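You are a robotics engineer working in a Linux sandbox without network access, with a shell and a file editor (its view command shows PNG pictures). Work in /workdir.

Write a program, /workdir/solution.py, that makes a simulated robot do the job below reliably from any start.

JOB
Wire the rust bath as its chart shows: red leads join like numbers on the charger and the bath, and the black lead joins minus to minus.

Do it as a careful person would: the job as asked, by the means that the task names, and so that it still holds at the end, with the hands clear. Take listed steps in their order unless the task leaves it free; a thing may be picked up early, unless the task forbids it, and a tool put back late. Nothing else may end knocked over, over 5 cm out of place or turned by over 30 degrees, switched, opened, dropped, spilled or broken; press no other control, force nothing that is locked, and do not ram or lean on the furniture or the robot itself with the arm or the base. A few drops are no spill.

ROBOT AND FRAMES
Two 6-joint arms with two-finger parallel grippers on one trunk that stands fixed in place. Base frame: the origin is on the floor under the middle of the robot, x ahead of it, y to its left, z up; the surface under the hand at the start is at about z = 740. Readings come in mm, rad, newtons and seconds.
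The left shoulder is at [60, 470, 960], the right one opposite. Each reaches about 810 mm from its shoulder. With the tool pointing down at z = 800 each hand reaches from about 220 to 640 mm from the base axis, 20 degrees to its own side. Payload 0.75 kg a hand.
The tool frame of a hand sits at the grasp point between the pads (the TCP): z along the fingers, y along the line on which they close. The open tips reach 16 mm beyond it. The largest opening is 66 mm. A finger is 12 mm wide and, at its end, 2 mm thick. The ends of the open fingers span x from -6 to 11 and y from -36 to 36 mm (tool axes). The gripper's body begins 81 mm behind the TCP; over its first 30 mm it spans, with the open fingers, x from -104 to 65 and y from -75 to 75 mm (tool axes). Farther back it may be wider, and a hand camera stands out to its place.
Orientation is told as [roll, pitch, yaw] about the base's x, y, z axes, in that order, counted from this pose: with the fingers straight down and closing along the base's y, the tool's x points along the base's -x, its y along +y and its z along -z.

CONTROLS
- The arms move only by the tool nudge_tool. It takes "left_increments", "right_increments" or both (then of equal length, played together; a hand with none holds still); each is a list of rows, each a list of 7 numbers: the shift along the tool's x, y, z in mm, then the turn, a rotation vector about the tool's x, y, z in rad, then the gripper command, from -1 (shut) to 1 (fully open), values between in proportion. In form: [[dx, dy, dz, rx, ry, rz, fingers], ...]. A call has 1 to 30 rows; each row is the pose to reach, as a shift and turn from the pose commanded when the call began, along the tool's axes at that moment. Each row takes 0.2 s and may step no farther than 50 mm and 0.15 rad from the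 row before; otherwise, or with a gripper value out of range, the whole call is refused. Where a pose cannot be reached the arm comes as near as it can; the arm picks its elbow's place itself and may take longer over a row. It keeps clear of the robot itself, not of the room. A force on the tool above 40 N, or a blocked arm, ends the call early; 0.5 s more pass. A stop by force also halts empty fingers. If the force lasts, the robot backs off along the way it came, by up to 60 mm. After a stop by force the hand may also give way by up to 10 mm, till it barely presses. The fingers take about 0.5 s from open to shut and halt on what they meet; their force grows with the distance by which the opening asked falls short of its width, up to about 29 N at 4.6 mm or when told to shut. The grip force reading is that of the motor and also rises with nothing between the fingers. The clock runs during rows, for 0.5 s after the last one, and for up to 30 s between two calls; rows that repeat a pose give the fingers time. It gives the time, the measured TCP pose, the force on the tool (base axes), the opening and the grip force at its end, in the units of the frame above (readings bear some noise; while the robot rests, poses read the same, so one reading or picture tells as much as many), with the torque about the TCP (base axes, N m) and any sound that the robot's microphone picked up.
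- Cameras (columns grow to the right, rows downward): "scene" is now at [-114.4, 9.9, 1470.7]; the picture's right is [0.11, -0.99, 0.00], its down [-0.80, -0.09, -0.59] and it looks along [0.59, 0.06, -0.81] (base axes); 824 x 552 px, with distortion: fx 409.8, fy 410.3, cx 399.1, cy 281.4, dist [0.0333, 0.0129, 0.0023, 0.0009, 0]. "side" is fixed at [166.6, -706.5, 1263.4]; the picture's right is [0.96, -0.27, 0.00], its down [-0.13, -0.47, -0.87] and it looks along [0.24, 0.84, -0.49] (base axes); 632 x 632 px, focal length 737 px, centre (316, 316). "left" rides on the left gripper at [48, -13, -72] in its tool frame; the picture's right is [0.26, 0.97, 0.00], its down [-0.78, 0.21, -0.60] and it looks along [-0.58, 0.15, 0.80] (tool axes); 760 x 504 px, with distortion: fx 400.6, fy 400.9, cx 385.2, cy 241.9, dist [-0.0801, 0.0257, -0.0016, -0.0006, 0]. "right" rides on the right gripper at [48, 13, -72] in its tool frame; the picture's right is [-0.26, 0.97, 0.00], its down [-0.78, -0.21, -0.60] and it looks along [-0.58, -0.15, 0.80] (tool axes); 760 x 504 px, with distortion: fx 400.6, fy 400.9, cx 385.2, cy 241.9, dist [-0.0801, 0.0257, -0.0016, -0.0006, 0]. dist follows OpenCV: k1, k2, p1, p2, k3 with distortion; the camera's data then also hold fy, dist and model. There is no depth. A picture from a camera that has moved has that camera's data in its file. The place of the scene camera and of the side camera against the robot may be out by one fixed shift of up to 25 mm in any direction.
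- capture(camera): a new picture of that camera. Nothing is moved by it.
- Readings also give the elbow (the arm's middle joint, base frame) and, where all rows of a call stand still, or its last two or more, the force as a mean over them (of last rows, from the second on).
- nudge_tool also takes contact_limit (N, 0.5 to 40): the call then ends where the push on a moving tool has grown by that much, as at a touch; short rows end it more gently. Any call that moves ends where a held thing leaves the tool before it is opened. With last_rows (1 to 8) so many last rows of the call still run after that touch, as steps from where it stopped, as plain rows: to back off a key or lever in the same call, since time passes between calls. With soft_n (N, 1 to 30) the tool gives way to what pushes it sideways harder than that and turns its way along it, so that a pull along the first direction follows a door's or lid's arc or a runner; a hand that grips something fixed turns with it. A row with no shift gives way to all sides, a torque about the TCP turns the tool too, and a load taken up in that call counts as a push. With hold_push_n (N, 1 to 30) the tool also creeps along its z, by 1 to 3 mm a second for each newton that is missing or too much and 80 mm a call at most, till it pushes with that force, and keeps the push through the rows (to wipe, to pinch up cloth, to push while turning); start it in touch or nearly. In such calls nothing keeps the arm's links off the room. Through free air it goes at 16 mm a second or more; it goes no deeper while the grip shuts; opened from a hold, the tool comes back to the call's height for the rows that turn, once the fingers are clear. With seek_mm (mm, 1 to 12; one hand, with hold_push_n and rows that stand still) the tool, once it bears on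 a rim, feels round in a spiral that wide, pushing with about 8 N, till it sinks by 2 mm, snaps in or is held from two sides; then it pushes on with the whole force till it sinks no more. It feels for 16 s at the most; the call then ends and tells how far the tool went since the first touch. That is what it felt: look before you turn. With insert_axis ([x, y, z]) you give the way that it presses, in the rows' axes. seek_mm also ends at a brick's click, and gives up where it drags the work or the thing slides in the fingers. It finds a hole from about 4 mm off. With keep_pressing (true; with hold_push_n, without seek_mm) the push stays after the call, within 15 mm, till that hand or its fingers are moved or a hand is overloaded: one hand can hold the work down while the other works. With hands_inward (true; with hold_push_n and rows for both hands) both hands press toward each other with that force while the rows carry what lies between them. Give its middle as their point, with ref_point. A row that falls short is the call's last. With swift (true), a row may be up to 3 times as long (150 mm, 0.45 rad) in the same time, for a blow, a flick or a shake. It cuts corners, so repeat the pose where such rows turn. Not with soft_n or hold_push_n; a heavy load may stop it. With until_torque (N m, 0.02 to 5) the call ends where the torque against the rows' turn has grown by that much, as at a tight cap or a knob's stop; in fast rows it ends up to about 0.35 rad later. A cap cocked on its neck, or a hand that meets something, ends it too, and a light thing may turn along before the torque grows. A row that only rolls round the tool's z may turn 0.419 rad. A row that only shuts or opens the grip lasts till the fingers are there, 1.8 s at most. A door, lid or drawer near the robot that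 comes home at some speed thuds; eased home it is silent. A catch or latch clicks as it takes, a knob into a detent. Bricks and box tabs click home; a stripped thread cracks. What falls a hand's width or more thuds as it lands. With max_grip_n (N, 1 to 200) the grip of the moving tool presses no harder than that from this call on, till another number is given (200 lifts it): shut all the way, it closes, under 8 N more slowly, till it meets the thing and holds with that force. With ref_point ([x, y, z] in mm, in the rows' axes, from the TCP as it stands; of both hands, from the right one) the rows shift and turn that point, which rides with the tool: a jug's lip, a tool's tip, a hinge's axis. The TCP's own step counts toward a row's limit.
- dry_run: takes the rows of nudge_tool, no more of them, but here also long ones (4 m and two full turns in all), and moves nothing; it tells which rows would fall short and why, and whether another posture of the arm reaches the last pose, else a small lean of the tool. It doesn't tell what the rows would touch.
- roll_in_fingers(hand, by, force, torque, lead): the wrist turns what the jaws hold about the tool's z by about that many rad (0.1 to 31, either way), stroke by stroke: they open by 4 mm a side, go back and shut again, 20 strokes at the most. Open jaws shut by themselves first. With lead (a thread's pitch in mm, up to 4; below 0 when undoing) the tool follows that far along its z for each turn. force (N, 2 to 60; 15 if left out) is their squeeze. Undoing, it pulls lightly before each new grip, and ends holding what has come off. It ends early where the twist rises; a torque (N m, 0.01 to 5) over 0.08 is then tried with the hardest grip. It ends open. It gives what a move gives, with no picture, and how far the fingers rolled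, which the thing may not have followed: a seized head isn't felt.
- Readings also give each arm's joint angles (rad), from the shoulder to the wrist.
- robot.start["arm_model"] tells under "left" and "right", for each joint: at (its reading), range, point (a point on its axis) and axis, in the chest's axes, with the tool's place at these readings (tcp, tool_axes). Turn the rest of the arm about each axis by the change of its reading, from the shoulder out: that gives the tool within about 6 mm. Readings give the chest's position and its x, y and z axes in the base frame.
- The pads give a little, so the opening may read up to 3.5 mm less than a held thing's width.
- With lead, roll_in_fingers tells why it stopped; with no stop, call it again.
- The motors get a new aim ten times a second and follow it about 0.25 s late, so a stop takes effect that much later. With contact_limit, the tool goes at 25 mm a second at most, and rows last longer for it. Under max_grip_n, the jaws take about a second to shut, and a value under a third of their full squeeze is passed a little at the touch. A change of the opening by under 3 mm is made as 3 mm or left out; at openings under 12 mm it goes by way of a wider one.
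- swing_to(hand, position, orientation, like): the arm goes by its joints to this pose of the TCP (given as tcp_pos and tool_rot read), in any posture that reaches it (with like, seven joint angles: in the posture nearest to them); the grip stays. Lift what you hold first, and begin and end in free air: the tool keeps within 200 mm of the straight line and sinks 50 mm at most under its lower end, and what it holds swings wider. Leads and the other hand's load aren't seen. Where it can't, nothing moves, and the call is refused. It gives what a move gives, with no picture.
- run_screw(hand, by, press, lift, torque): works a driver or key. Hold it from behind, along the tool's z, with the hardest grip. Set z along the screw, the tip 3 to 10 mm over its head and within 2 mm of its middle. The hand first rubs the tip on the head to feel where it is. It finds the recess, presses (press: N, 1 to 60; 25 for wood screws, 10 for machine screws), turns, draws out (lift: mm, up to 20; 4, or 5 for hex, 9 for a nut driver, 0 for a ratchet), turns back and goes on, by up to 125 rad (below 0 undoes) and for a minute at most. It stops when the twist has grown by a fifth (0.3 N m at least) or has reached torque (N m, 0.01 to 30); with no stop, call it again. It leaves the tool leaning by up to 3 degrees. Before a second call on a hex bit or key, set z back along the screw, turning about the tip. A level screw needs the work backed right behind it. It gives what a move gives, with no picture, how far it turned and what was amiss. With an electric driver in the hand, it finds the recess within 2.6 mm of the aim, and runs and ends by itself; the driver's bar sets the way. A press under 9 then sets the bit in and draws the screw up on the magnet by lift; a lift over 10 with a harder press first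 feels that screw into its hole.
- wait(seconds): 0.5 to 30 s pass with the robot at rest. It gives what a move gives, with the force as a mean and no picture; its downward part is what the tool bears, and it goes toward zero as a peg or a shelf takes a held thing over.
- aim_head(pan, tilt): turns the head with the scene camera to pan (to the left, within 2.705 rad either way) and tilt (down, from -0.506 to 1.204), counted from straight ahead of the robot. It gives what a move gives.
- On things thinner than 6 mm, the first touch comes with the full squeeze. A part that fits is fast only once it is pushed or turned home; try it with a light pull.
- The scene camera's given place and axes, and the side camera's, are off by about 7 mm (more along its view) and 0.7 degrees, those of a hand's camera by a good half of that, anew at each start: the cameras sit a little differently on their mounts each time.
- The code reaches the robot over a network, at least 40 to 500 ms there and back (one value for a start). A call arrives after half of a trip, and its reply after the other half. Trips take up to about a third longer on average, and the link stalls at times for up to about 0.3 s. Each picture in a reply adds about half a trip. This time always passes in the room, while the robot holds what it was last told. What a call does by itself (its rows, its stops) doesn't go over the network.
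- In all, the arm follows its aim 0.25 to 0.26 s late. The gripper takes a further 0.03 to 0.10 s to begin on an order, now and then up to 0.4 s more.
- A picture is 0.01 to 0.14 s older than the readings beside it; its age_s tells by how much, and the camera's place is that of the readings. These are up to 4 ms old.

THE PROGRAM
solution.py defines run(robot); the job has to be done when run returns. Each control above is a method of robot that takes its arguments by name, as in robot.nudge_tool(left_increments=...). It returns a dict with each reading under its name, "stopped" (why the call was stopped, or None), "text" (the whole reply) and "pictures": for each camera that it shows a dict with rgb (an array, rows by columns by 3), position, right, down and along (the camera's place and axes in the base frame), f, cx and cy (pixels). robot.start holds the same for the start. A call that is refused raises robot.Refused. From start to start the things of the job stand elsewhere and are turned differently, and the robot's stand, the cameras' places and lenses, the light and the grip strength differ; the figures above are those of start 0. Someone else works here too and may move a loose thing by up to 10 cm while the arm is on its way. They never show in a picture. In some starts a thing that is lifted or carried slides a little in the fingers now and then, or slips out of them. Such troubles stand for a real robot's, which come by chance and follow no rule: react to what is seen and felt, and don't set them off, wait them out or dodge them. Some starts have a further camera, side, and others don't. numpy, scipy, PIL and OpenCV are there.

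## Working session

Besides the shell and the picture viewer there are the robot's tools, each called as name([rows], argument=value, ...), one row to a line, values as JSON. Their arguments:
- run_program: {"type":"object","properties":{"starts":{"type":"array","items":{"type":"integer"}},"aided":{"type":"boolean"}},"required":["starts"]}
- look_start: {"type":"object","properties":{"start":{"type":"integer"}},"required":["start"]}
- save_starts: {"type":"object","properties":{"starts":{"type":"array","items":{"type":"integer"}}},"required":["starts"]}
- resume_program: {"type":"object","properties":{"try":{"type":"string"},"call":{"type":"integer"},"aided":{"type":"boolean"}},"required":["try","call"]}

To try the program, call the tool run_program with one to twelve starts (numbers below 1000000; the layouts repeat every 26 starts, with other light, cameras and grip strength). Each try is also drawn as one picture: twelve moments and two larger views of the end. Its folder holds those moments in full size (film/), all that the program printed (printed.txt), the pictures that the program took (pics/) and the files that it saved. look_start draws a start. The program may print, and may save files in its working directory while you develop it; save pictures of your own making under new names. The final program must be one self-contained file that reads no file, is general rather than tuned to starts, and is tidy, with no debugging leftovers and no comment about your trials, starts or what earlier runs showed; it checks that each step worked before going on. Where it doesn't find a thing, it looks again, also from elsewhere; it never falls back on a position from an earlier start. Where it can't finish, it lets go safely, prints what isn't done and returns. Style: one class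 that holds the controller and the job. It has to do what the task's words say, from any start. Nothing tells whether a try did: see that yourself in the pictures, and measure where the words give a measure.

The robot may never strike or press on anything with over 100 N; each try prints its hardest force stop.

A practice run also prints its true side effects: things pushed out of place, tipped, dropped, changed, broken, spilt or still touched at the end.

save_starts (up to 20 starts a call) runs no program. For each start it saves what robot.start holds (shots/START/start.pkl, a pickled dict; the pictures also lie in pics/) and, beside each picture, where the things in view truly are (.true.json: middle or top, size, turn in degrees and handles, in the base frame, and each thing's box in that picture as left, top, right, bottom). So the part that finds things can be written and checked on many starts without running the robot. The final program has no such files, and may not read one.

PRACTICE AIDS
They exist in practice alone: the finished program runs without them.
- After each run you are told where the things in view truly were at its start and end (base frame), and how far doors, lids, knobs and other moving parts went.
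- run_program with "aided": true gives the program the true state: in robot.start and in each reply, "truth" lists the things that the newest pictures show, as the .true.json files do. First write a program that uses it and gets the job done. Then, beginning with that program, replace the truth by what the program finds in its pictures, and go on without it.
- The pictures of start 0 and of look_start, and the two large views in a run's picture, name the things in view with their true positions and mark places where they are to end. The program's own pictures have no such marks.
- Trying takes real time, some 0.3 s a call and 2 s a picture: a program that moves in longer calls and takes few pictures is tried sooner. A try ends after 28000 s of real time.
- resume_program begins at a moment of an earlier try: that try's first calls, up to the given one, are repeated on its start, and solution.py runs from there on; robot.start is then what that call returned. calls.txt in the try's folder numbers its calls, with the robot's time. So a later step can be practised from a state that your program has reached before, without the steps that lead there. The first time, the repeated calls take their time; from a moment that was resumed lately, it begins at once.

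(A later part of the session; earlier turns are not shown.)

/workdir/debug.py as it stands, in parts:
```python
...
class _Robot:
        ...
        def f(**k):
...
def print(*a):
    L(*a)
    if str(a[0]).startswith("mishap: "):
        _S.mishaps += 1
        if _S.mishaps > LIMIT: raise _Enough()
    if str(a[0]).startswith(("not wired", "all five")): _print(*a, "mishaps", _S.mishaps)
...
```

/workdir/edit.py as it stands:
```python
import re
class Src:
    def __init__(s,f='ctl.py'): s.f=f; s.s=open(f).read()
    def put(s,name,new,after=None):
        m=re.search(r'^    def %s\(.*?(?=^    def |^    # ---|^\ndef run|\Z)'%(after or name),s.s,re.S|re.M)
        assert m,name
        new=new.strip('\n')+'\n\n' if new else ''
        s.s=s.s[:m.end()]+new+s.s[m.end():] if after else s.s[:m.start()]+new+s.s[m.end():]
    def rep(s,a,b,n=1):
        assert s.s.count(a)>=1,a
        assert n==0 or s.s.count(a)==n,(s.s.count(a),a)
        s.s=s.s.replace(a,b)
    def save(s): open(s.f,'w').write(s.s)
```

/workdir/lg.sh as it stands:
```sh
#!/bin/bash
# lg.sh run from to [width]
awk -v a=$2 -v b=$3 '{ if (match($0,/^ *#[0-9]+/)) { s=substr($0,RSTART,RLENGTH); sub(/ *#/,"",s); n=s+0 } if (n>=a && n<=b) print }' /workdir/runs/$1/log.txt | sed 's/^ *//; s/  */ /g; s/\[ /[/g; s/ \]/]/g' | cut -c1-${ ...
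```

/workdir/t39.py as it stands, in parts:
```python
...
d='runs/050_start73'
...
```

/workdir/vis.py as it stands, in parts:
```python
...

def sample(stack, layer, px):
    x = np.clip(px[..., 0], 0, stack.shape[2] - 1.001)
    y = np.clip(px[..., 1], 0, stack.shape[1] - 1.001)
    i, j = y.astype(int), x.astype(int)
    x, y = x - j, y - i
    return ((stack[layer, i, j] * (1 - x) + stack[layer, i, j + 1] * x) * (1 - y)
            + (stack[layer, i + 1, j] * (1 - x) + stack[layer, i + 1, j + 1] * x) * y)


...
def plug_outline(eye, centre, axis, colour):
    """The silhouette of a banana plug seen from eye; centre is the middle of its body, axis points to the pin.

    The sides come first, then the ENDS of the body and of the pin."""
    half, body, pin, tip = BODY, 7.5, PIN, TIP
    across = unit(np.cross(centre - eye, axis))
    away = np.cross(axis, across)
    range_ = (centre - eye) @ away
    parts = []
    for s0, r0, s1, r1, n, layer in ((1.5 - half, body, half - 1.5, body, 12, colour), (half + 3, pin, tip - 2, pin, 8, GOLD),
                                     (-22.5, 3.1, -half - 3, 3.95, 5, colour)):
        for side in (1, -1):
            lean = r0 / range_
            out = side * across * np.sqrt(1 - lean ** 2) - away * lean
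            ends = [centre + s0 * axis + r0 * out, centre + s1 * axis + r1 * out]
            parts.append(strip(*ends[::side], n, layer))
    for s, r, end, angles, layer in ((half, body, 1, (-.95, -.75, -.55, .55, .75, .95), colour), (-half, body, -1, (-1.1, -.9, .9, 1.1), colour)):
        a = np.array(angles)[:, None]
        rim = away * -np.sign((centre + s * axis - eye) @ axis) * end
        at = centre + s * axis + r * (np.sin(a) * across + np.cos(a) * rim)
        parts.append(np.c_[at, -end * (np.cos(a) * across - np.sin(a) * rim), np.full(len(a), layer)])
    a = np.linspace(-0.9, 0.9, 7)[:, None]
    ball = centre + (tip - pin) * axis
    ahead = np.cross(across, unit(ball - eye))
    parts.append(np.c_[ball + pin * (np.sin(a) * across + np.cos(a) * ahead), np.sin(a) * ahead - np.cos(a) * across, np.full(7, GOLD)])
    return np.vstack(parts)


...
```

```bash
cd /workdir && sed -n 270,560p ctl.py
```

```text
    def best_grasp(self, hand, plug, to_insert, at=None):
        """The best way for a hand to take a plug, as it lies or at another pose, as (merit, style); merit is below 0 if
        there is none. Ways that have failed count less."""
        p, axis = at or (plug.p, plug.axis)
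        ways = [(self.grasp_merit(hand, plug, p, axis, style) * (0.85 - 1.5 * abs(roll) - 0.7 * (UPRIGHT - slant)), style)
                for slant in (UPRIGHT, 1.25) for roll in (0, -0.13, 0.13, -0.24, 0.24, -0.33, 0.33)
                for style in [(slant, roll, False), (slant, roll, True)][:2 - to_insert]]
        if to_insert:
            ways.append((self.sure_merit(hand, plug, p, axis, self.SLANT, 0.12), (self.SLANT, 0, False)))
        return max((merit * 0.4 ** plug.tried.count((hand, style)), style) for merit, style in ways)

    def plugging_pose(self, hand, socket, heading, held, back=0., aside=0., up=0., lean=0.):
        """The pose that holds the tip of the pin so far before a socket, to the hand's own side of it and above it."""
        R, left = tool_axes(heading, self.SLANT), np.cross(UP, level(heading))
        R = turn(left * lean) @ aligning(R @ held.axis, -UP) @ R
        return socket - back * level(heading) + aside * SIDES[hand] * left + up * UP - R @ (held.p + TIP * held.axis), R

    def heading_merit(self, hand, device, name, heading):
        """How well a hand can plug into a socket while it faces heading: up to 1, and below 0 if it can't."""
        held = self.held or Bag(p=np.array([4., 0, 12]), axis=np.array([np.sin(self.GRAZING), 0, np.cos(self.GRAZING)]))
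        socket, lean = self.socket(device, name), self.excess(held)
        stages = [(0, 0, -16, 0), (0, 6, 0, lean), (28, 0, 0, lean), *(self.LOOKOUTS[1:] + [0, 0, 0, lean])]
        poses = [self.plugging_pose(hand, socket, heading, held, *stage) for stage in stages]
        twisted = [self.plugging_pose(hand, socket, heading + twist, held, 0, 0, -10) for twist in (-0.07, 0.07)]
        known = device.seen_by.get(hand)
        shift = known.wrist if known else self.offset[hand] + 12 * flat(socket - self.shoulder[hand])
        return min(1, *(self.ease(hand, p + shift, R) for p, R in poses + twisted),
                   *((self.room(hand, p, R, 26, device) - 1) / 8 for p, R in poses))

    def best_heading(self, hand, device, name):
        """The best side from which a hand can plug into a socket, as (merit, heading). Sides that have failed count less."""
        ways = []
        for aside in np.radians(np.arange(-67.5, 68, 7.5)):
            merit = self.heading_merit(hand, device, name, device.heading + aside)
            likeness = max((np.exp(-((aside - failed) / 0.3) ** 2) for failed in device.balked[name]), default=0)
            ways.append((min(merit, merit * (1 - 0.4 * abs(aside)) * (1 - 0.6 * likeness)), device.heading + aside))
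        return max(ways)

    # ---------------------------------------------------------------- looking

    def look(self, hand):
        """A picture of a hand's camera, placed by the fingers that it sees."""
        view, mount, width = make_view(self.robot.capture(camera=hand)["pictures"][hand]), self.mount[hand], self.width(hand)
        R = view.R @ mount.told_R.T
        p = view.p - R @ mount.told_p
        if mount.quality < 0.9 and width > 25:
            view.p, view.R = mount.told_p, mount.told_R
            fingers = finger_outline(width)
            fit = fit_outline(view, lambda x: placed(fingers, x[:3] + view.p - turn(x[3:]) @ view.p, turn(x[3:])),
                              [4, 4, 4, .005, .005, .005], [40, 30, 20, 10, 5, 3, 2])
            if fit.good.mean() > max(mount.quality, 0.4):
                back = turn(-fit.x[3:])
                mount.p, mount.R, mount.quality = mount.told_p - back @ fit.x[:3], back @ mount.told_R, fit.good.mean()
        view.p, view.R, view.tcp = p + R @ mount.p, R @ mount.R, p
        view.hidden = finger_mask(view, p, R, width)
        return view

    def open_table(self, eye, spots, margin=4.):
        """Which spots lie before or beside the devices, and are not covered by them as seen from eye."""
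        free = spots[:, 0] < max(device.p[0] for device in self.devices) + 70
        for device in self.devices:
            for z in np.linspace(LYING, device.top, 6):
                at = spots + (eye - spots) * (z - LYING) / (eye[2] - LYING)
                free &= box_distance(at, device.p, device.heading, [*device.half, 200]) > margin - 12 * (z > LYING)
        return free

    def find_devices(self, view):
        for device in self.devices:
            guess = (np.array([520, 50, device.top]), np.eye(3), 300) if device.p is None else (device.p, turn(UP * device.heading), 130)
            found = find_device(view, device, *guess, 0.55, [8, 8, .5, .005, .005, .08], 8)
            if found.score < 0.3:
                raise Mishap(f"the {device.name} is not in sight")
            for known in device.seen_by.values():
                known.p = known.p + found.p - device.p
            device.p, device.heading = found.p, heading_of(found.R[:, 0])

    def loose_plugs(self, view, lift, shift=np.zeros(3)):
        """The plugs that lie on the table or on the charger; shift is where the view's camera takes the scene camera's origin to be."""
        charger, eye = self.devices[0], view.p - shift
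        seen = lying_plugs(view, LYING, lift, lambda spots: self.open_table(eye, spots - shift))
        seen += lying_plugs(view, charger.top + 7.5, lift, lambda spots: box_distance(spots - shift, charger.p, charger.heading, [*charger.half, 99]) < 0)
        standing = [self.socket(device, name) + 18 * UP for device in self.devices for name in device.filled]
        return [plug for plug in seen if plug.edges > 0.55 and plug.paint > 0.22
                and all(np.linalg.norm(np.cross(p - eye, unit(plug.p - shift - eye))) > 15 for p in standing)]

    def looks_empty(self, device, name):
        """Whether the scene picture shows the bare device where a plug in this socket would hide it."""
        at, (colour, green, heights) = self.socket(device, name), device.behind_plug
        up, aside = grid(heights, (-3, 0, 3))
        px = project(self.scene, at + up[:, None] * UP + aside[:, None] * unit(np.cross(at - self.scene.p, UP)))
        return sample(self.scene.paint, colour, px).mean() > 0.85 and sample(self.scene.edge, GREEN, px).mean() > green

    def survey(self):
        """With the hands out of the way, finds the devices and the loose plugs, and checks the plugged ones."""
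        for hand in sorted(SIDES, key=lambda hand: self.pose(hand)[0][2]):
            self.park(hand)
        if self.scene is None:
            self.last = self.robot.aim_head(pan=0.1, tilt=0.9)
        self.scene = make_view(self.robot.capture(camera="scene")["pictures"]["scene"])
        self.find_devices(self.scene)
        seen = [fit for fit in self.loose_plugs(self.scene, 0.5) if all(np.linalg.norm(fit.p - p) > 12 for p in self.ghosts) or fit.edges > 0.85]
        for plug in self.plugs:
            plug.seen = False
            surplus = (sum(fit.colour == plug.colour and fit.edges > 0.7 and fit.paint > 0.4 for fit in seen)
                       - sum(other.colour == plug.colour and other.socket is None for other in self.plugs))
            if plug.socket and surplus > 0 and self.looks_empty(*plug.socket):
                print(f"the plug is out of socket {plug.socket[1]} of the {plug.socket[0].name}")
                del plug.socket[0].filled[plug.socket[1]]
                plug.p, plug.socket, plug.stirred = self.socket(*plug.socket), None, True
        self.follow(seen)
        self.table |= self.spanned()

    def spanned(self):
        """The cells between the things that stand and lie on the table."""
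        points = [device.p + turn(UP * device.heading) @ [0, side * device.half[1], 0] for device in self.devices for side in (1, -1)]
        points += [plug.p + s * plug.axis for plug in self.plugs if plug.socket is None and plug.seen for s in (-24, 30)]
        hull = cv2.convexHull(np.stack(cell_of(np.array(points))[::-1], 1).astype(np.int32))
        return cv2.fillConvexPoly(np.zeros(self.table.shape, np.uint8), hull, 1).astype(bool)

    def follow(self, seen):
        """Matches the plugs in a picture to those that are missing, which stay about where they were unless their lead was
        handled; the rest are new."""
        loose = [plug for plug in self.plugs if plug.socket is None and not plug.seen]
        cost = np.array([[(np.sqrt(np.linalg.norm(a.p - b.p)) + 3 * (1 - a.axis @ b.axis)) * (0.4 if a.stirred else 1)
                          + 1000 * (a.colour != b.colour) - 8 * b.edges - 6 * (a.stirred or not a.missed) for b in seen]
                         for a in loose]).reshape(len(loose), len(seen))
        new = set(range(len(seen)))
        for i, j in zip(*linear_sum_assignment(np.minimum(cost, 0))):
            if cost[i, j] < 0:
                plug, fit = loose[i], seen[j]
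                plug.sure &= not plug.stirred and fit.edges < 0.8 and np.linalg.norm(plug.p - fit.p) < 50
                if not plug.sure:
                    plug.p, plug.axis = fit.p, flat(fit.axis)
                plug.seen, plug.stirred = True, False
                new.remove(j)
        for plug in loose:
            plug.missed = not plug.seen
        for plug in (seen[j] for j in new):
            if sum(known.colour == plug.colour for known in self.plugs if known.mate) < (8 if plug.colour == RED else 2):
                self.plugs.append(Bag(p=plug.p, axis=flat(plug.axis), colour=plug.colour, seen=True, missed=False, stirred=False,
                                      sure=False, mate=None, socket=None, home=False, tried=[], laid=[]))
        self.pair()
        if sum(plug.mate is not None for plug in self.plugs) == 10:
            self.plugs = [plug for plug in self.plugs if plug.mate]

    def pair(self):
        """Finds out which plugs are the two ends of one lead, which lies stretched across the table, by following the cords."""
        for colour in (RED, DARK):
            single = [plug for plug in self.plugs if plug.mate is None and plug.colour == colour and plug.seen]
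            left = [i for i, plug in enumerate(single) if plug.axis[1] > 0]
            right = [i for i, plug in enumerate(single) if plug.axis[1] <= 0]
            if not left or not right:
                continue
            length = cord_lengths(self.scene, np.array([plug.p - 28 * plug.axis for plug in single]), colour)
            spans = np.array([[single[i].p - single[j].p for j in right] for i in left])
            fits = (np.abs(spans[..., 0]) < 200) & (380 < spans[..., 1]) & (spans[..., 1] < 590)
            for i, j in zip(*linear_sum_assignment(length[left][:, right] + 0.03 * spans[..., 0] ** 2 + 1e6 * ~fits)):
                if fits[i, j]:
                    single[left[i]].mate, single[right[j]].mate = single[right[j]], single[left[i]]

    def match(self, hand, seen):
        """Tells which of the known plugs each one in a hand's picture is (or None), by the pattern that they make."""
        known = [plug for plug in self.plugs if plug.socket is None and plug.seen]
        trust = np.array([plug.edges * ramp(np.linalg.norm((plug.p - self.pose(hand)[0])[:2]), 240, 120) for plug in seen])
        best = (0., [None] * len(seen))
        for shift in [a.p - b.p for a in seen for b in known if a.colour == b.colour]:
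            off = np.linalg.norm((shift - self.offset[hand])[:2])
            gaps = np.array([[np.linalg.norm((a.p - b.p - shift)[:2]) + 99 * (a.colour != b.colour) + 20 * (1 - a.axis @ b.axis)
                              for b in known] for a in seen])
            merit = trust @ np.maximum(1 - gaps.min(1) / 18, 0) + 0.8 - off / 40
            if off < 60 and merit > best[0]:
                best = (merit, [known[gap.argmin()] if gap.min() < 14 else None for gap in gaps])
        return best[1]

    def spot(self, hand, plug):
        """Finds a plug in the picture of a hand above it."""
        seen = [other for other in lying_plugs(self.look(hand), plug.p[2]) if other.edges > 0.5 and other.paint > 0.13]
        matches = self.match(hand, seen)
        for other, known in zip(seen, matches):
            if known is plug:
                return other
        for other, known in zip(seen, matches):
            at = np.r_[(other.p - self.offset[hand])[:2], plug.p[2]]
            if known is None and other.colour == plug.colour and other.edges > 0.62 and np.linalg.norm(at - plug.p) < 50:
                if alike(plug, Bag(p=at, axis=flat(other.axis), colour=other.colour), 18):
                    return other
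                plug.p, plug.axis, plug.sure = at, flat(other.axis), True
                raise Mishap("the plug lies otherwise than it seemed")
        plug.sure = False
        self.ghosts.append(plug.p)
        raise Mishap("the plug is not where it was")

    def viewpoint(self, spot):
        """The merit, the hand and the pose for a look at a spot of the table from nearly straight above."""
        views = []
        for hand in SIDES:
            for aside, lean in zip(*grid(np.arange(-1.5, 1.6, 0.5), (-0.45, -0.2, 0.05))):
                R = tool_axes(heading_of(spot - self.shoulder[hand]) + aside, lean)
                p = spot - R @ [-72, 0, 190]
                merit = min(1, self.ease(hand, p + self.offset[hand], R), (self.room(hand, p, R, 66) - 25) / 20)
                views.append((merit * (0.5 - lean - 0.15 * abs(aside)), hand, p + self.offset[hand], R))
        return max(views, key=lambda view: view[0])

    def search(self, near, found):
        """Looks over the table with the hands' cameras, from near outward, till found() holds."""
        middle = np.mean([device.p for device in self.devices], 0)
        spots = np.stack(grid((200, middle[0] - 150, middle[0]), middle[1] + np.arange(-300, 301, 200), [LYING]), 1)
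        for spot in [np.r_[near[:2], LYING], *sorted(spots, key=lambda spot: np.linalg.norm(spot - near))]:
            merit, hand, p, R = self.viewpoint(spot)
            if merit <= 0:
                continue
            self.park(next(other for other in SIDES if other != hand))
            self.move(hand, np.r_[p[:2], max(p[2], 980)], R)
            self.move(hand, p, R)
            seen = self.loose_plugs(self.look(hand), 6., self.offset[hand])
            matches = self.match(hand, seen)
            new = [plug for plug, known in zip(seen, matches) if known is None]
            for plug in new:
                plug.p = np.r_[(plug.p - self.offset[hand])[:2], LYING if plug.p[2] < 790 else self.devices[0].top + 7.5]
            others = [plug for plug in self.plugs if plug.socket is None and plug.seen and not any(plug is known for known in matches)]
            self.follow([plug for plug in new if not any(alike(plug, other, 55) for other in others)])
            if found():
                return self.park(hand)
        self.ghosts = []
        raise Mishap("a plug is nowhere to be seen")

    def gauge(self, view, anew=False):
        """Measures how the plug sits in the fingers, and hides it in the view."""
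        held, mount, colour = self.held, self.mount[self.held.hand], self.held.plug.colour
        own = Bag(**{**vars(view), "p": mount.p, "R": mount.R, "edge": view.hue})
        own.hidden = finger_mask(own, np.zeros(3), np.eye(3), self.width(held.hand) + 1, [-SIDES[held.hand]])
        best = fit_held(own, held.p, held.axis, colour)
        if anew or best.ends < 0.7:
            moved = fit_held(own, held.p * [1, 0, 1], unit(held.axis * [1, 0, 1]), colour, search=True)
            if moved.match > best.match + (-0.05 if anew or best.match < 0.38 else 0.12):
                best = moved
        if best.match < 0.38:
            raise Mishap("the plug does not sit well in the fingers")
        held.p, held.axis = best.p, best.axis
        outline = project(own, plug_outline(own.p, held.p, held.axis, colour)[:, :3])
        view.hidden |= cv2.fillConvexPoly(np.zeros(view.hidden.shape, np.uint8), cv2.convexHull(outline.round().astype(np.int32)), 1).astype(bool)

    def lift(self, p):
        """Lifts the held plug off the table and measures how it sits."""
        hand = self.held.hand
        self.move(hand, p, self.pose(hand)[1], step=25.)
        self.gauge(self.look(hand), anew=True)

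    def sight(self, hand, device, name, *spans):
        """Finds a device in a hand's picture, within the least of these spans (mm) that holds it. Its top is level, which
        tells how the hand truly stands. Notes any cord at the socket, and tells whether it saw the device."""
        view = self.look(hand)
        self.gauge(view)
        known = self.belief(hand, device)
        view.p, view.R = view.tcp + known.tilt @ (view.p - view.tcp), known.tilt @ view.R
        upright, fits = turn(UP * device.heading), []
        for span, lift in [(span, 0) for span in spans] + [(spans[-1], lift * min(1, spans[-1] / 15)) for lift in (7, -7)]:
            spread = np.repeat([10, .06], 3) * min(1, span / 25)
            fits.append(find_device(view, device, known.p + lift * UP, upright, span, 0.15 * (span > 20), spread, min(6., 1 + span / 5), view.tcp))
            if fits[-1].score > 0.45:
                break
        found = max(fits, key=lambda fit: fit.score)
        if found.score < 0.3 and found.discs[name] < 14:
            return False
        wrong = upright @ found.R.T
        p, tilt, fingers = view.tcp + wrong @ (found.p - view.tcp), wrong @ known.tilt, self.pose(hand)[1][:, 2]
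        device.seen_by[hand] = Bag(p=p, tilt=tilt, wrist=p - device.p + 200 * (tilt @ fingers - fingers))
        self.held.hindered |= spans[-1] < 50 and cord_near(view, device, name, found.p, found.R)
        return True

    def belief(self, hand, device):
        """Where a device stands by a hand's readings, and the turn that takes the read axes of its tool to the true ones."""
        return device.seen_by.get(hand) or Bag(p=device.p + self.offset[hand], tilt=np.eye(3))

    # ---------------------------------------------------------------- handling

    def home_in(self, hand, plug, style):
        """Brings the open fingers close over a lying plug by sight. Returns the plug as the hand sees it."""
        q, R, width = self.grasp(plug.p + self.offset[hand], plug.axis, *style)
        self.grip[hand] = 66.
        self.move(hand, q + UP * 150 - 30 * level(heading_of(q - self.shoulder[hand])), R)
        self.move(hand, q + UP * 90 + 30 * (style[0] - self.SLANT) * flat(R[:, 0]), R)
        seen = self.spot(hand, plug)
        self.grip[hand] = width
        for height in (40, 17, 17, 17):
            q, R, _ = self.grasp(seen.p, flat(seen.axis), *style)
            if self.ease(hand, q, R) < -0.2:
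                raise Mishap("the plug lies turned out of reach")
            self.move(hand, q + UP * height, R, within=2.)
            view = self.look(hand)
```

```bash
cd /workdir && sed -n 560,812p ctl.py
```

```text
            view = self.look(hand)
            fits = lying_plugs(view, seen.p[2], allowed=lambda spots: np.linalg.norm(spots - seen.p, axis=1) < 30)
            fits = [fit for fit in fits if fit.colour == plug.colour and np.linalg.norm(fit.p - seen.p) < 18 and fit.axis @ seen.axis > 0.7]
            seen = max(fits + [fit_resting(view, seen.p, seen.axis, plug.colour, 6.)], key=lambda fit: fit.edges)
            if seen.edges < 0.45:
                raise Mishap("the plug is no longer under the hand")
            q, R, _ = self.grasp(seen.p, flat(seen.axis), *style)
            if height < 20 and np.linalg.norm((q - self.pose(hand)[0])[:2]) < 2.5:
                break
        for other in SIDES:
            if other == hand or not self.offset[other].any():
                self.offset[other] = (seen.p - plug.p) * [1, 1, 0]
        return seen

    def close_on(self, hand, seen, along, style, shallow):
        """Feels for the table and closes on a plug so far from its middle; a shallow grip leaves the plug room to turn past
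        the fingertips. Tells whether the fingers hold the plug and nothing else."""
        axis, usual = flat(seen.axis), 1.7 if seen.colour == RED else 4.8
        q, R, width = self.grasp(seen.p + along * axis, axis, *style)
        if along:
            self.move(hand, self.pose(hand)[0] + 16 * UP, R)
            self.move(hand, q + 17 * UP, R, within=2.)
        contact = self.lower(hand, q, R, 6)
        if contact > 11:
            return False
        centre, pin = R.T @ (seen.p - q), R.T @ axis
        rise = 10.7 - centre[2] - (3 - centre[0]) * pin[2] / pin[0]
        self.creep(hand, *self.pose(hand), free=False)
        if shallow and rise > 1.5:
            for height in (12, 6, 3, 0):
                self.creep(hand, q + (np.clip(contact, usual - 1, usual + 1.5) + rise + height) * UP, R)
        self.set_grip(hand, 0.)
        if 11 < self.width(hand) < 16:
            return True
        self.set_grip(hand, width)
        return False

    def take(self, hand, plug, to_insert):
        """Takes a lying plug by the middle or, where something lies against it there, nearer to one of its ends."""
        _, style = self.best_grasp(hand, plug, to_insert)
        plug.tried.append((hand, style))
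        seen = self.home_in(hand, plug, style)
        plug.stirred = plug.mate.stirred = True
        if not any(self.close_on(hand, seen, along, style, to_insert and style[0] > self.SLANT and not along) for along in (0, 7, -6)):
            raise Mishap("the fingers did not close on the plug")
        q, R = self.pose(hand)
        self.held = Bag(hand=hand, plug=plug, p=R.T @ (seen.p - q) * [1, 0, 1], axis=unit(R.T @ seen.axis * [1, 0, 1]), style=style,
                        socket=None, stands=None, home=False, hindered=False)
        self.lift(q + UP * 85 - 15 * flat(seen.axis))
        plug.tried = []

    def hover(self, p, axis, style, height):
        """Brings the held plug so high over a spot of the table. Returns the pose in which it would lie there."""
        hand = self.held.hand
        q, R, _ = self.grasp(p + self.offset[hand], axis, *style)
        here = self.pose(hand)[0]
        if here[2] > q[2] + 120:
            self.move(hand, np.r_[q[:2] - 30 * unit(q[:2] - self.shoulder[hand][:2]), min(here[2], 930)], R)
        self.move(hand, q + UP * 70 - 20 * axis, R)
        self.move(hand, q + UP * height, R, within=4.)
        return q, R

    def lay(self, p, axis, doubt):
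        held, hand = self.held, self.held.hand
        q, R = self.hover(p, axis, (held.style[0], 0, held.style[2]), doubt + 13)
        self.lower(hand, q, R, doubt)
        held.plug.p, held.plug.axis = p, axis
        held.plug.laid.append((p, axis))
        self.held = None
        self.set_grip(hand, 30.)
        self.move(hand, self.pose(hand)[0] + UP * 60, R)

    def excess(self, held):
        """How much flatter than suits its camera the hand has to be for the held plug to stand upright."""
        return max(np.arctan2(held.axis[0], held.axis[2]) - self.GRAZING, 0)

    def misfit(self):
        """How far the held plug is from its slant, from its place along its own axis and from its depth between the pads,
        for plugging; up to 1 will do."""
        slant = np.arctan2(self.held.axis[0], self.held.axis[2])
        along = self.held.p @ [np.sin(self.SLANT), 0, np.cos(self.SLANT)]
        depth = ([-1.6, 0, 15] - self.held.p) @ [-np.cos(slant), 0, np.sin(slant)]
        return abs(slant - self.GRAZING) / 0.31, abs(along - 11) / 7, (4.5 - depth) / 4

    def trim(self, device, name):
        """Gives the held plug its slant for plugging: pressed flat on the table in a light grip, it turns between the pads."""
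        held, hand = self.held, self.held.hand
        for enough in (0.09, 0.16):
            cramped = self.excess(held) > 0.02 and self.best_heading(hand, device, name)[0] < 0.15
            if self.misfit()[1] > 1.3 or not (cramped or self.excess(held) > enough or self.misfit()[2] > 1):
                break
            held.style = (self.TRIM, 0, False)
            _, p, axis = self.better_place(held.plug, None, {hand: (1, held.style)})
            held.plug.laid.append((p, axis))
            q, R = self.hover(p, axis, held.style, 30)
            self.set_grip(hand, 0., 5.)
            self.lower(hand, q, R, 11)
            self.bear(hand, R, 9.)
            self.creep(hand, *self.pose(hand), free=False)
            held.axis = unit(held.axis + 2 * R.T @ axis)
            self.set_grip(hand, 0.)
            self.lift(self.pose(hand)[0] + UP * 70)
        if max(self.misfit()) > 1:
            raise Mishap("the plug does not take its place in the fingers")

    def rake(self, plug):
        """Draws a plug out with the fingertips from where it lies too close to something to be gripped."""
        ways = []
        for heading in heading_of(plug.axis) + np.array([1.1, 1.57, 2.04, -1.1, -1.57, -2.04]):
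            out = -level(heading)
            gain, far = max((min(0.5, max(self.best_grasp(hand, plug, False, (plug.p + far * out, plug.axis))[0] for hand in SIDES)) - far / 400, far)
                            for far in (20, 35, 50, 70))
            if gain <= 0:
                continue
            for hand in SIDES:
                for lean, beyond in zip(*grid((0.15, 0.3, 0.45, 0.6), (16, 11, 6))):
                    R = tool_axes(heading, lean)
                    grasp = -beyond * out - 7 * UP - R @ CORNER
                    ease = min(self.ease(hand, plug.p + self.offset[hand] + grasp + more, R) for more in (0, far * out, 60 * (out + UP)))
                    merit = min(1, ease, (self.room(hand, plug.p + grasp, R, 12, plug) + 1) / 5)
                    ways.append((merit * (gain + beyond / 16 - 0.4 * lean + 0.2 * abs(np.cross(out, plug.axis)[2])), hand, grasp, R, out, far + beyond - 7))
        merit, hand, grasp, R, out, far = max(ways, key=lambda way: way[0], default=(0,) * 6)
        if merit <= 0:
            raise Mishap("the plug is out of the hands' reach")
        for height in (130, 60):
            self.move(hand, plug.p + self.offset[hand] + grasp + 60 * out + height * UP, R, within=8.)
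        q = self.spot(hand, plug).p * [1, 1, 0] + plug.p[2] * UP + grasp
        self.grip[hand] = 12.
        self.move(hand, q + 26 * UP, R, within=2.)
        q = q + (self.lower(hand, q, R, 12) + 1) * UP
        plug.stirred = True
        for part in np.linspace(0, far, int(far / 12) + 2)[1:]:
            self.creep(hand, q + part * out, R)
        self.move(hand, q + far * out + 70 * UP, R)
        plug.p, plug.tried = plug.p + (far - 7) * out, []

    def aim(self, device, name, heading, back=0., aside=0., up=0., lean=0.):
        """The pose to ask of the holding hand so that the pin truly stands at these offsets from a socket."""
        if max(self.misfit()) > 1.4:
            raise Mishap("the plug has turned in the fingers")
        held, known = self.held, self.belief(self.held.hand, device)
        p, R = self.plugging_pose(held.hand, self.socket(device, name) + known.p - device.p, heading, held, back, aside, up, lean + self.excess(held))
        return p, known.tilt.T @ R

    def hoist(self, device, name, heading):
        """Lifts the plug high over a socket till its cord is nearly straight. The slack, which would trail under the plug,
        then settles beyond it."""
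        hand, highs, lows = self.held.hand, [], []

        def feasible(p, R):
            return self.ease(hand, p, R) > 0.3 and self.room(hand, p - self.offset[hand], R, 14) > 20

        for up, right, back, aside, lean in zip(*grid(np.arange(100, 351, 25), (0, 50, 100, 150), (-10, 40), (0, -0.4, 0.4), (-0.3, 0, 0.3))):
            p, R = self.aim(device, name, heading + aside, 0, 0, up, lean)
            p = p - turn(UP * device.heading) @ [back, right, 0]
            slack = self.slack(p - self.offset[hand])
            if slack > 60 and feasible(p, R):
                highs.append((slack + 0.3 * right + back + 30 * abs(aside) + 30 * abs(lean), p, R))
        for back, lean in zip(*grid((-20, 0, 20, 40), (0, 0.3))):
            p, R = self.aim(device, name, heading, back, 0, 120, lean)
            if feasible(p, R):
                lows.append((back - 30 * lean, p, R))
        if highs and lows:
            for poses in (highs, lows):
                self.move(hand, *min(poses, key=lambda pose: pose[0])[1:])

    def approach(self, device, name, heading):
        """Brings the pin close to a socket by sight, and starts again from further off where it loses sight of it."""
        hand = self.held.hand
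        lookouts = self.LOOKOUTS + [2.5 * max((self.held.p + TIP * self.held.axis)[0] - 30, 0), 0, 0, 0]
        while lookouts[0, 0] < 170 and self.ease(hand, *self.aim(device, name, heading, *lookouts[0])) < 0.4:
            lookouts[0] += (12, 0, -2, -0.02)
        p, R = self.aim(device, name, heading, *lookouts[0])
        before = [p + [-back, 0, -10] for back in (40, 20)]
        self.move(hand, next((q for q in before if self.ease(hand, q, R) > 0.3), p), R)
        if self.held.plug.mate.socket:
            self.hoist(device, name, heading)
        for again in range(3):
            for offsets, within, spans in zip(lookouts, (12., 5., 2.5), ((110,), (18, 30), (6, 15))):
                self.move(hand, *self.aim(device, name, heading, *(offsets + again * np.array([12, -4, 3, 0]))), within=within)
                if not self.sight(hand, device, name, *spans):
                    break
            else:
                return
            device.seen_by.pop(hand, None)
        raise Mishap(f"the {hand} hand does not see the {device.name}")

    def alight(self, device, name, heading, aside, drift=np.zeros(3)):
        """Sets the pin down lightly, so far beside a socket, allowing for the drift of the arm. Returns the pose aimed at."""
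        hand = self.held.hand
        p, R = self.aim(device, name, heading, 0, aside)
        if self.pose(hand)[0][2] < p[2] + 5:
            self.creep(hand, np.r_[self.pose(hand)[0][:2], p[2] + 9], R)
        self.move(hand, p - drift + 9 * UP, R, within=2.5)
        self.lower(hand, p - drift, R, 2)
        return p, R

    def sweep(self, device, name, heading, way):
        """Runs the pin round a socket, one way (1) or the other (-1), to push any cord clear."""
        hand = self.held.hand
        for angle in way * np.radians(np.arange(0, 391, 30)):
            p, R = self.aim(device, name, heading, 10.5 * np.sin(angle), 10.5 * np.cos(angle))
            self.creep(hand, np.r_[p[:2], max(self.pose(hand)[0][2], p[2])], R, free=False, push=1.)
        self.held.hindered = False

    def sound(self, device, name, sunk=0.):
        """With the pin pressed on a device's top, or sunk so far into it, learns how far it is from the camera, which a
        picture tells only roughly."""
        held, hand = self.held, self.held.hand
        self.sight(hand, device, name, 2, 6)
        (p, R), known = self.pose(hand), self.belief(hand, device)
        ball, R = held.p + (TIP - PIN) * held.axis, known.tilt @ R
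        ray = unit(ball - self.mount[hand].p)
        further = (known.p[2] + PIN - sunk - (p + R @ ball)[2]) / (R @ ray)[2]
        held.hindered |= further > 5
        held.p = held.p + ray * np.clip(further, -6, 3) * (further <= 5)

    def touch(self, device, name, heading):
        """Sets the pin down beside the hole and sounds it there."""
        self.bear(self.held.hand, self.alight(device, name, heading, 6.5)[1], 3.5)
        self.sound(device, name)

    def pivot(self, angle):
        """Steepens the hand by angle about the tip of the pin, which it keeps lightly pressed down."""
        hand, tip = self.held.hand, self.held.p + TIP * self.held.axis
        R, steps = self.pose(hand)[1], int(abs(angle) / 0.07 + 0.7)
        for step in range(steps):
            (p, Q), goal = self.pose(hand), turn(R[:, 1] * angle * (step + 1) / steps) @ R
            self.creep(hand, p + (Q - goal) @ tip, goal, free=False, push=4.)

    def press(self, rim):
        """Pushes the held plug down ever harder from where its pin has come to rest, twisting it to and fro once it is in the
        hole, and easing off if the hand wanders; rim is the height of the hole's rim. Returns the depth of the pin."""
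        held, hand, force = self.held, self.held.hand, 5.
        tip, steep = held.p + TIP * held.axis, self.pose(hand)[1]
        self.pivot(-self.excess(held))
        p, R = self.pose(hand)
        line = at = p + R @ tip
        for side in (1, -1) * 12:
            depth, home = rim - at[2], held.home
            line = at if depth < 5 else line
            Q = turn(UP * 0.07 * side * (depth > 5 and not home)) @ R
            self.creep(hand, np.r_[line[:2], at[2]] - Q @ tip, Q, free=False, push=force)
            at = self.pose(hand)[0] + self.pose(hand)[1] @ tip
            force += 2.5 * (rim - at[2] < depth + 1.5 and not held.home)
            depth = rim - at[2]
            if depth > 8:
                held.stands = (np.r_[line[:2], rim + TIP - 11.5], steep)
            if (home or force > (21 if depth > 3.5 else 10) or np.linalg.norm(self.last[hand + "_force"]) > 34
                    or np.linalg.norm((at - line)[:2]) > 6 or depth > 19):
                break
        self.creep(hand, *self.pose(hand), free=False)
        depth = rim - (self.pose(hand)[0] + self.pose(hand)[1] @ tip)[2]
```

```bash
cd /workdir && cat > ed15.py <<'EOF'
from edit import Src
s=Src('vis.py')
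s.rep("            lean = r0 / range_\n", "            lean = r0 / max(range_, r0)\n")
s.rep("""def sample(stack, layer, px):
    x = np.clip""", """def sample(stack, layer, px):
    px = np.nan_to_num(px)
    x = np.clip""")
s.save()
s=Src('ctl.py')
s.rep("if slack > 60 and feasible", "if slack > 70 and feasible")
s.save()
EOF
python3 ed15.py; grep -n "range_" vis.py; cat rs2.py; cat t43.py; ls; ./lg.sh 051_start81 215 262 170
```

```text
206:    range_ = (centre - eye) @ away
211:            lean = r0 / max(range_, r0)
# rs2.py exp.py run_start:call ... -> solution.py that restores the state of whichever of these moments is resumed, and runs go(w)
import sys,re,glob,pickle,base64,subprocess,numpy as np
exp=sys.argv[1]; ALL=[]
for arg in sys.argv[2:]:
    run,n=arg.split(':'); n=int(n); d='runs/'+run.replace('_','_start')
    k=max(int(f[-8:-4]) for f in glob.glob(d+'/s[0-9]*.pkl') if int(f[-8:-4])<=n)
    s=pickle.load(open(d+'/s%04d.pkl'%k,'rb'))
    s['mount']=pickle.load(open(sorted(glob.glob(d+'/s[0-9]*.pkl'))[-1],'rb'))['mount']
    st=pickle.load(open('shots/%d/start.pkl'%(int(run.split('_')[1])%26),'rb'))
    s['start']={a:b for a,b in st.items() if a not in('pictures','truth')}
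    T=open(d+'/log.txt').read().split('\n'); info={'n':n,'k':k}
    for i,l in enumerate(T):
        t=l.strip(); m=re.match(r'#(\d+)',t)
        if m and int(m.group(1))==n and '->' in t: info['at']=[float(x) for x in re.search(r'-> \[(.*?)\]',t).group(1).split()]
        if m and int(m.group(1))>n+1: break
        if t.startswith('advance') and (not m): info.update(dev=int(t.split()[1]=='bath'),name=t.split()[2])
        if t.startswith('lower'): info.update(hand=t.split()[1])
        if t.startswith('take'): info['plug']=[float(x) for x in re.search(r'\[(.*?)\]',t).group(1).split()]
        if t.startswith('held'): info['slant']=float(t.split()[-1]); info['p']=[float(x) for x in re.search(r'\[(.*?)\]',t).group(1).split()]
        if t.startswith('mount'): s['offset']=dict(zip(('left','right'),[np.array([float(x) for x in g.split(',')]) for g in re.findall(r'array\(\[(.*?)\]\)',t.split('offset')[1])])) if n>k else s['offset']
    print(arg,info)
    s['devices']=[(p,h,{a:vars(b) for a,b in sb.items()},f) for p,h,sb,f in s['devices']]; s['mount']={a:vars(b) for a,b in s['mount'].items()}
    s['info']=info; ALL.append(s)
subprocess.run(['python3','build.py','LIMIT=2'])
open('solution.py','a').write('''
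import base64
_ALL=_pickle.loads(base64.b64decode(%r))
def run(robot):
    global INFO
    real=robot.start; R=_Robot(robot)
    def off(s):
        I=s['info']
        if 'left_tcp_pos' in real: return np.linalg.norm(np.array(real[I['hand']+'_tcp_pos'])-I['at']) if 'at' in I else 1e9
        return np.linalg.norm(np.array(real['pictures']['scene']['position'])-s['pic']['position'])+(I['n']>I['k'])*99+abs(cv2.imdecode(s['pic']['rgb'],1)*1.-real['pictures']['scene']['rgb']).mean()
    s=min(_ALL,key=off); INFO=I=s['info']
    pic=dict(s['pic'],rgb=cv2.imdecode(s['pic']['rgb'],1)); _S.scene=s['pic']
    R.start={**s['start'],'pictures':{'left':pic,'right':pic},**({'truth':1} if 'truth' in real else {})}
    w=Wiring(R); _S.w=w; _S.n=I['n']; w.last=real if 'left_tcp_pos' in real else s['last']; w.offset=s['offset']; w.table=s['table']; w.mount={a:Bag(**b) for a,b in s['mount'].items()}
    w.scene=make_view(pic); w.plugs=[Bag(**p) for p in s['plugs']]
    for p in w.plugs:
        p.mate=None if p.mate is None else w.plugs[p.mate]; p.socket=p.socket and (w.devices[p.socket[0]],p.socket[1])
    for dv,(p,h,sb,f) in zip(w.devices,s['devices']): dv.p,dv.heading,dv.seen_by,dv.filled=p,h,{a:Bag(**b) for a,b in sb.items()},{k:w.plugs[i] for k,i in f.items()}
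    w.leads={k:w.plugs[i] for k,i in s['leads'].items()}
    if I['n']>I['k']:
        hand=I['hand']; a=np.radians(I['slant']); plug=w.choose_plug(w.devices[I['dev']],I['name']); w.grip[hand]=0.; plug.stirred=plug.mate.stirred=True
        w.held=Bag(hand=hand,plug=plug,p=np.array(I['p']),axis=np.array([np.sin(a),0,np.cos(a)]),style=(w.TRIM,0,False),stands=None,home=False,hindered=False)
    try: go(w)
    except _Enough: _print('gave up')
    except Exception: _print(_tb.format_exc()[-500:])
    _flush()
'''%(base64.b64encode(pickle.dumps(ALL)),)+open(exp).read()+'\n')
import re,glob,sys,numpy as np
rows=[]
for d in sorted(sum((glob.glob('runs/%s*'%r) for r in sys.argv[1:]),[])):
    T=[l.strip() for l in open(d+'/log.txt')]
    for i,l in enumerate(T):
        if not l.startswith('trim'): continue
        j=next((j for j in range(i+1,len(T)) if T[j].startswith(('insert','survey','recover'))),len(T))
        k=next((k for k in range(i,j) if "'max_grip_n': 5.0" in T[k]),None)
        if k is None: continue
        W=lambda x: float(re.search(r' w (\S+)',x).group(1))
        full=W([x for x in T[:i] if ' w ' in x][-1]); pic=[x for x in T[:i] if re.match(r'#\d+ pic',x)][-1].split()[0]
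        rows.append((W(T[k]),W(T[k+2]),full,d[5:],l[5:],pic))
rows.sort(reverse=True)
for r in rows[:14]: print(*r)
A=np.array([r[:3] for r in rows]); print(len(A),np.percentile(A,[0,10,50,90],axis=0))
F=[]
for d in sorted(sum((glob.glob('runs/%s*'%r) for r in sys.argv[1:]),[])):
    T=[l.strip() for l in open(d+'/log.txt')]
    for i,l in enumerate(T):
        if l.startswith('close_on'):
            j=next(j for j in range(i,len(T)) if "max_grip_n" in T[j] or T[j].startswith('!!') or T[j] in ('= False',))
            if 'max_grip' in T[j]: F.append((float(re.search(r' w (\S+)',T[j]).group(1)),d[5:],T[j].split()[0]))
F.sort(reverse=True); print(len(F),F[:16],np.percentile([f[0] for f in F],[10,50,90]))
a0.txt
a1.txt
an1.py
an2.py
an3.py
an4.py
an5.py
an6.py
appr.pkl
base.py
build.py
cal_f.py
camlib.py
chk.py
cov.pkl
ctl.py
ctl_v1.py
ctl_v10.py
ctl_v11.py
ctl_v2.py
ctl_v3.py
ctl_v4.py
ctl_v5.py
ctl_v6.py
ctl_v7.py
ctl_v8.py
ctl_v8b.py
ctl_v9.py
ctl_v9h.py
dbg.py
debug.py
dev.py
dev_v10.py
dev_v7.py
dev_v8.py
devfits.pkl
dr.py
ds.py
e1.py
e10.py
e11.py
e2.py
e3.py
e4.py
e5.py
e6.py
e7.py
e8.py
e9.py
ed1.py
ed10.py
ed11.py
ed12.py
ed13.py
ed14.py
ed15.py
ed2.py
ed3.py
ed4.py
ed5.py
ed6.py
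ed7.py
ed8.py
ed9.py
edit.py
ev.py
geo.py
geo_v7.py
geo_v8.py
ins.py
kin.py
layouts.pkl
ld.py
lg.sh
lib.py
montage.py
mounts.pkl
ov.py
pics
pr.py
pr2.py
prep.py
pushes.py
rep.py
rs.py
rs2.py
runs
sc.py
sh.py
shots
showrun.py
solution.py
stands.pkl
start0
t0.py
t1.py
t10.py
t11.py
t12.py
t13.py
t14.py
t15.py
t16.py
t17.py
t18.py
t19.py
t2.py
t20.py
t21.py
t22.py
t23.py
t24.py
t25.py
t26.py
t27.py
t28.py
t3.py
t30.py
t31.py
t32.py
t33.py
t34.py
t35.py
t36.py
t37.py
t38.py
t39.py
t4.py
t40.py
t41.py
t42.py
t43.py
t5.py
t6.py
t7.py
t8.py
t9.py
tk.py
tr.py
v
vis.py
vis_v10.py
vis_v7.py
vis_v8.py
worlds.pkl
x0.py
x1.py
x2.py
x3.py
x4.py
x5.py
xb.sh
y1.py
y2.py
y3.py
y4.py
#215 t329 l 2 c[514.7 242.8 853.6] -> [514.7 242.4 853.4] F [-2. -0. 7.] w 13.4 
= 15.73
#216 t330 l 3 -> [515. 243.2 851.7] F [0. 0. 1.] w 25.4 {'max_grip_n': 200.0} 
#217 t332 l 5 c[487.8 236.7 867.7] -> [488.2 235.7 864.8] F [3. -2. -4.] w 25.4 
#218 t334 l 3 m[446.9 227. 941.7] -> [445.8 225.5 943.7] F [2. -3. -3.] w 25.4 
survey
#219 t337 l 10 m[300. 430. 1030.] -> [296.4 431.7 1029.5] F [-1. 0. -2.] w 65.5 
#220 pic scene 
dev charger [513.6 202. 819.7] [-0.1 0. -0.1] d [0.9 1. -0.] score 0.51 [13, 16, 24, 24, 13]
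dev bath [530.7 -37.3 845.2] [0.1 0.1 -0.2] d [0.3 1.3 -0.2] score 0.69 [4, 19, 26, 28, 27]
plugs R[346 -137 747]98/100 K[357 -185 747]71/89 R[420 -181 747]72/84 R[389 -188 748]62/86 K[363 329 747]58/81 R[395 326 747]60/78 R[428 333 748]53/69
plugs R[502 242 827]39/65 R[502 279 827]40/65
= stands c1 c2 b1 loose ['plugK[357. -185.]', 'plugR[346. -137.]', 'plugR[389. -188.]', 'plugK[363. 329.]', 'plugR[395. 326.]', 'plugR[420. -181.]', 'plugR[428. 333.]']
advance bath 2
choose_plug bath 2
= plugR[346. -137.]
take right plugR[346. -137.] True
#221 t341 r 11 m[346.4 -140.4 905.] -> [347.7 -146.8 905.1] F [-4. -3. 0.] w 66.0 
#222 t343 r 6 c[358. -136.5 845.] -> [359.8 -132.9 846.6] F [1. 1. 2.] w 66.0 
spot right plugR[346. -137.]
#223 pic right 
plugs R[445 -185 748]100/100 R[363 -142 744]92/95 R[411 -194 748]57/91 K[561 131 748]30/41 K[452 274 747]15/47
= plugR[363. -142.]
#224 t347 r 6 c[362.9 -141. 791.5] -> [363.3 -140.9 791.2] F [1. 2. 2.] w 31.0 
#225 pic right 
plugs R[360 -138 745]100/94
#226 t349 r 3 c[360.1 -137.4 769.6] -> [360.2 -137.4 768.4] F [1. 0. 2.] w 31.0 
#227 pic right 
plugs R[359 -137 746]100/91
close_on right plugR[359. -137.] 0 (1.57,0,False) True
lower right [358.9 -136.2 753.] R[69. 0. 0.] 6
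#228 t351 r 2 c[358.9 -136.1 763.] -> [359.2 -136.8 763.7] F [2. 0. 1.] w 31.0 
#229 t352 r 2 c[358.9 -136.1 760.5] -> [359.6 -135.9 760.9] F [2. 1. 2.] w 31.0 
#230 t354 r 2 c[358.9 -136.1 758.] -> [359. -136.2 758.5] F [-2. -3. 3.] w 31.0 
#231 t355 r 2 c[358.9 -136.1 755.5] -> [359.3 -135.8 758.1] F [-3. -4. 6.] w 31.0 
= 5.06
#232 t356 r 2 c[359.3 -135.8 758.1] -> [359.9 -135.1 758.2] F [-3. -6. 5.] w 31.0 
#233 t357 r 2 c[358.9 -136.1 771.4] -> [356.7 -137.3 765.5] F [2. 3. -2.] w 31.0 
#234 t358 r 2 c[358.9 -136.1 765.4] -> [358.5 -136.5 766.1] F [2. 2. -1.] w 31.0 
#235 t360 r 2 c[358.9 -136.1 762.4] -> [360.9 -135.8 766.3] F [1. -0. 1.] w 31.0 
#236 t361 r 2 c[358.9 -136.1 759.4] -> [359.6 -135.1 760.9] F [-0. 0. 2.] w 31.0 
#237 t363 r 3 -> [359.5 -134.9 759.4] F [2. 2. 3.] w 14.0 {'max_grip_n': 200.0} 
= True
#238 t364 r 4 m[364.8 -120.9 844.4] -> [360.1 -128.4 824.1] F [-0. -1. -2.] w 13.9 
#239 pic right 
held False 0.77 0.76 [1.9 0.2 13.8] slant 93.5
held True 0.81 0.76 [1.6 -0.1 14.6] slant 91.3
mount [(array([-0.2, 2.8, 3.7]), np.float64(0.92)), (array([-3.6, -0.2, 6.]), np.float64(0.97))] offset [array([19.2, 19.4, 0.]), array([12.9, 0.1, -0.])]
trim bath 2
#240 t368 r 12 m[332.8 -52.6 821.7] -> [337. -46.6 843.9] F [0. -0. 1.] w 13.9 
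#241 t370 r 6 c[346.2 -67.4 781.7] -> [346.6 -65.4 783.4] F [0. 3. 2.] w 14.6 
#242 t372 r 3 -> [346.6 -67.2 779.7] F [0. 2. 1.] w 16.2 {'max_grip_n': 5.0} 
lower right [346.2 -67.4 751.7] R[132. 0. 45.] 11
#243 t373 r 2 c[346.2 -67.4 766.7] -> [347.7 -67.7 770.1] F [-2. -7. 3.] w 16.1 
#244 t374 r 2 c[346.2 -67.4 764.2] -> [347. -66.8 764.] F [-2. -7. 4.] w 16.0 
#245 t376 r 2 c[346.2 -67.4 761.7] -> [346.5 -66.1 762.4] F [-0. -1. 3.] w 16.0 
#246 t377 r 2 c[346.2 -67.4 759.2] -> [346.3 -66.2 761.9] F [0. -1. 4.] w 16.0 
= 10.16
#247 t378 r 3 c[346.3 -66.2 761.9] F9 -> [346.1 -65.9 760.7] F [-0. -8. 13.] w 15.8 
#248 t380 r 2 c[346.3 -66.2 760.7] F9 -> [346.3 -65.8 760.6] F [-3. -7. 15.] w 15.8 
#249 t381 r 2 c[346.3 -65.8 760.6] -> [346.3 -65.7 760.8] F [-1. -2. 9.] w 15.8 
#250 t382 r 3 -> [346.9 -65.6 761.1] F [-1. -2. 7.] w 13.9 {'max_grip_n': 200.0} 
#251 t384 r 3 m[346.9 -65.6 831.1] -> [344.2 -69.1 807.2] F [2. 6. -3.] w 13.9 
#252 pic right 
held False 0.62 0.41 [1.4 -0.3 14.5] slant 60.0
held True 0.95 0.82 [1.9 -0.2 11.2] slant 59.8
insert bath 2
face bath 2
approach bath 2 0.39
#253 t389 r 20 m[409. 4.3 954.1] -> [409.1 2.6 951.6] F [6. -5. -2.] w 14.2 
hoist bath 2 0.39
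#254 t392 r 7 m[506.4 -54.6 1158.2] -> [501.2 -58.2 1151.2] F [0. 2. -3.] w 14.0 
#255 t394 r 6 m[515.4 53.1 1003.2] -> [522. 50.8 1034.6] F [-3. -6. -1.] w 13.8 
#256 t396 r 6 m[449. 4.3 964.1] -> [446.6 9.4 950.2] F [-3. -3. -2.] w 13.8 
sight right bath 2 110
#257 pic right 
held False 0.87 0.76 [2.1 -0.3 11.2] slant 59.8
dev bath [552.9 -34.5 853.7] [-3. -2.3 0.5] d [9.4 2.6 8.5] score 0.79 [0, 30, 30, 30, 25]
= True
#258 t398 r 4 m[473.7 28.1 921.] -> [477.8 25.5 923.7] F [3. 6. -0.] w 13.8 
#259 t400 r 3 c[473.7 28.1 921.] -> [473.9 29.2 927.7] F [4. 6. -0.] w 13.8 
sight right bath 2 18 30
#260 pic right 
held False 0.85 0.75 [2.1 -0.3 11.2] slant 59.8
dev bath [547.5 -24.5 848.2] [0.5 -0.3 0.4] d [-1. 5.7 0.9] score 0.67 [0, 22, 22, 0, 23]
= True
#261 t402 r 3 m[484.6 42.1 899.5] -> [486.2 42.5 931.] F [1. 2. 1.] w 13.8 
#262 t403 r 4 c[484.6 42.1 899.5] -> [483.6 43. 898.4] F [-2. -5. 2.] w 13.8 
sight right bath 2 6 15
```

```bash
cd /workdir && ls runs/051_start81/pics | grep -E "^(22|23|25)" ; python3 - <<'EOF'
from PIL import Image
import glob
fs=[glob.glob('runs/051_start81/pics/%03d_*.png'%n) for n in (223,225,227,239)]
print(fs)
ims=[Image.open(f[0]) for f in fs if f]
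W=Image.new('RGB',(1520,1008))
for i,im in enumerate(ims): W.paste(im,((i%2)*760,(i//2)*504))
W.save('v/a.png')
EOF
ls runs/051_start81 | head -30; ls runs/051_start81/pics | head -60
```

```text
221_left.json
221_left.png
234_left.json
234_left.png
257_scene.json
257_scene.png
[[], [], [], []]
calls.txt
film
film.png
fits.pkl
log.txt
o000.jpg
o004.jpg
o007.jpg
o010.jpg
o012.jpg
o022.jpg
o025.jpg
o028.jpg
o030.jpg
o040.jpg
o063.jpg
o066.jpg
o069.jpg
o071.jpg
o073.jpg
o083.jpg
o1008.jpg
o101.jpg
o1020.jpg
o1023.jpg
o1026.jpg
o1028.jpg
o1036.jpg
o1058.jpg
o1061.jpg
000_left.json
000_left.png
000_right.json
000_right.png
000_scene.json
000_scene.png
000_side.json
000_side.png
005_scene.json
005_scene.png
009_left.json
009_left.png
013_left.json
013_left.png
015_left.json
015_left.png
027_left.json
027_left.png
031_left.json
031_left.png
035_left.json
035_left.png
037_left.json
037_left.png
049_left.json
049_left.png
079_scene.json
079_scene.png
083_left.json
083_left.png
086_left.json
086_left.png
089_left.json
089_left.png
091_left.json
091_left.png
1011_scene.json
1011_scene.png
1014_left.json
1014_left.png
1017_left.json
1017_left.png
1019_left.json
1019_left.png
1021_left.json
1021_left.png
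1030_left.json
1030_left.png
103_left.json
103_left.png
1046_scene.json
1046_scene.png
1049_left.json
1049_left.png
1053_left.json
1053_left.png
1055_left.json
1055_left.png
1068_left.json
1068_left.png
```

```bash
cd /workdir && python3 - <<'EOF'
from PIL import Image
ims=[Image.open('runs/051_start81/o%d.jpg'%n).resize((760,504)) for n in (223,225,227,239)]
W=Image.new('RGB',(1520,1008))
for i,im in enumerate(ims): W.paste(im,((i%2)*760,(i//2)*504))
W.save('v/a.png')
EOF
```

```text
(no output)
```

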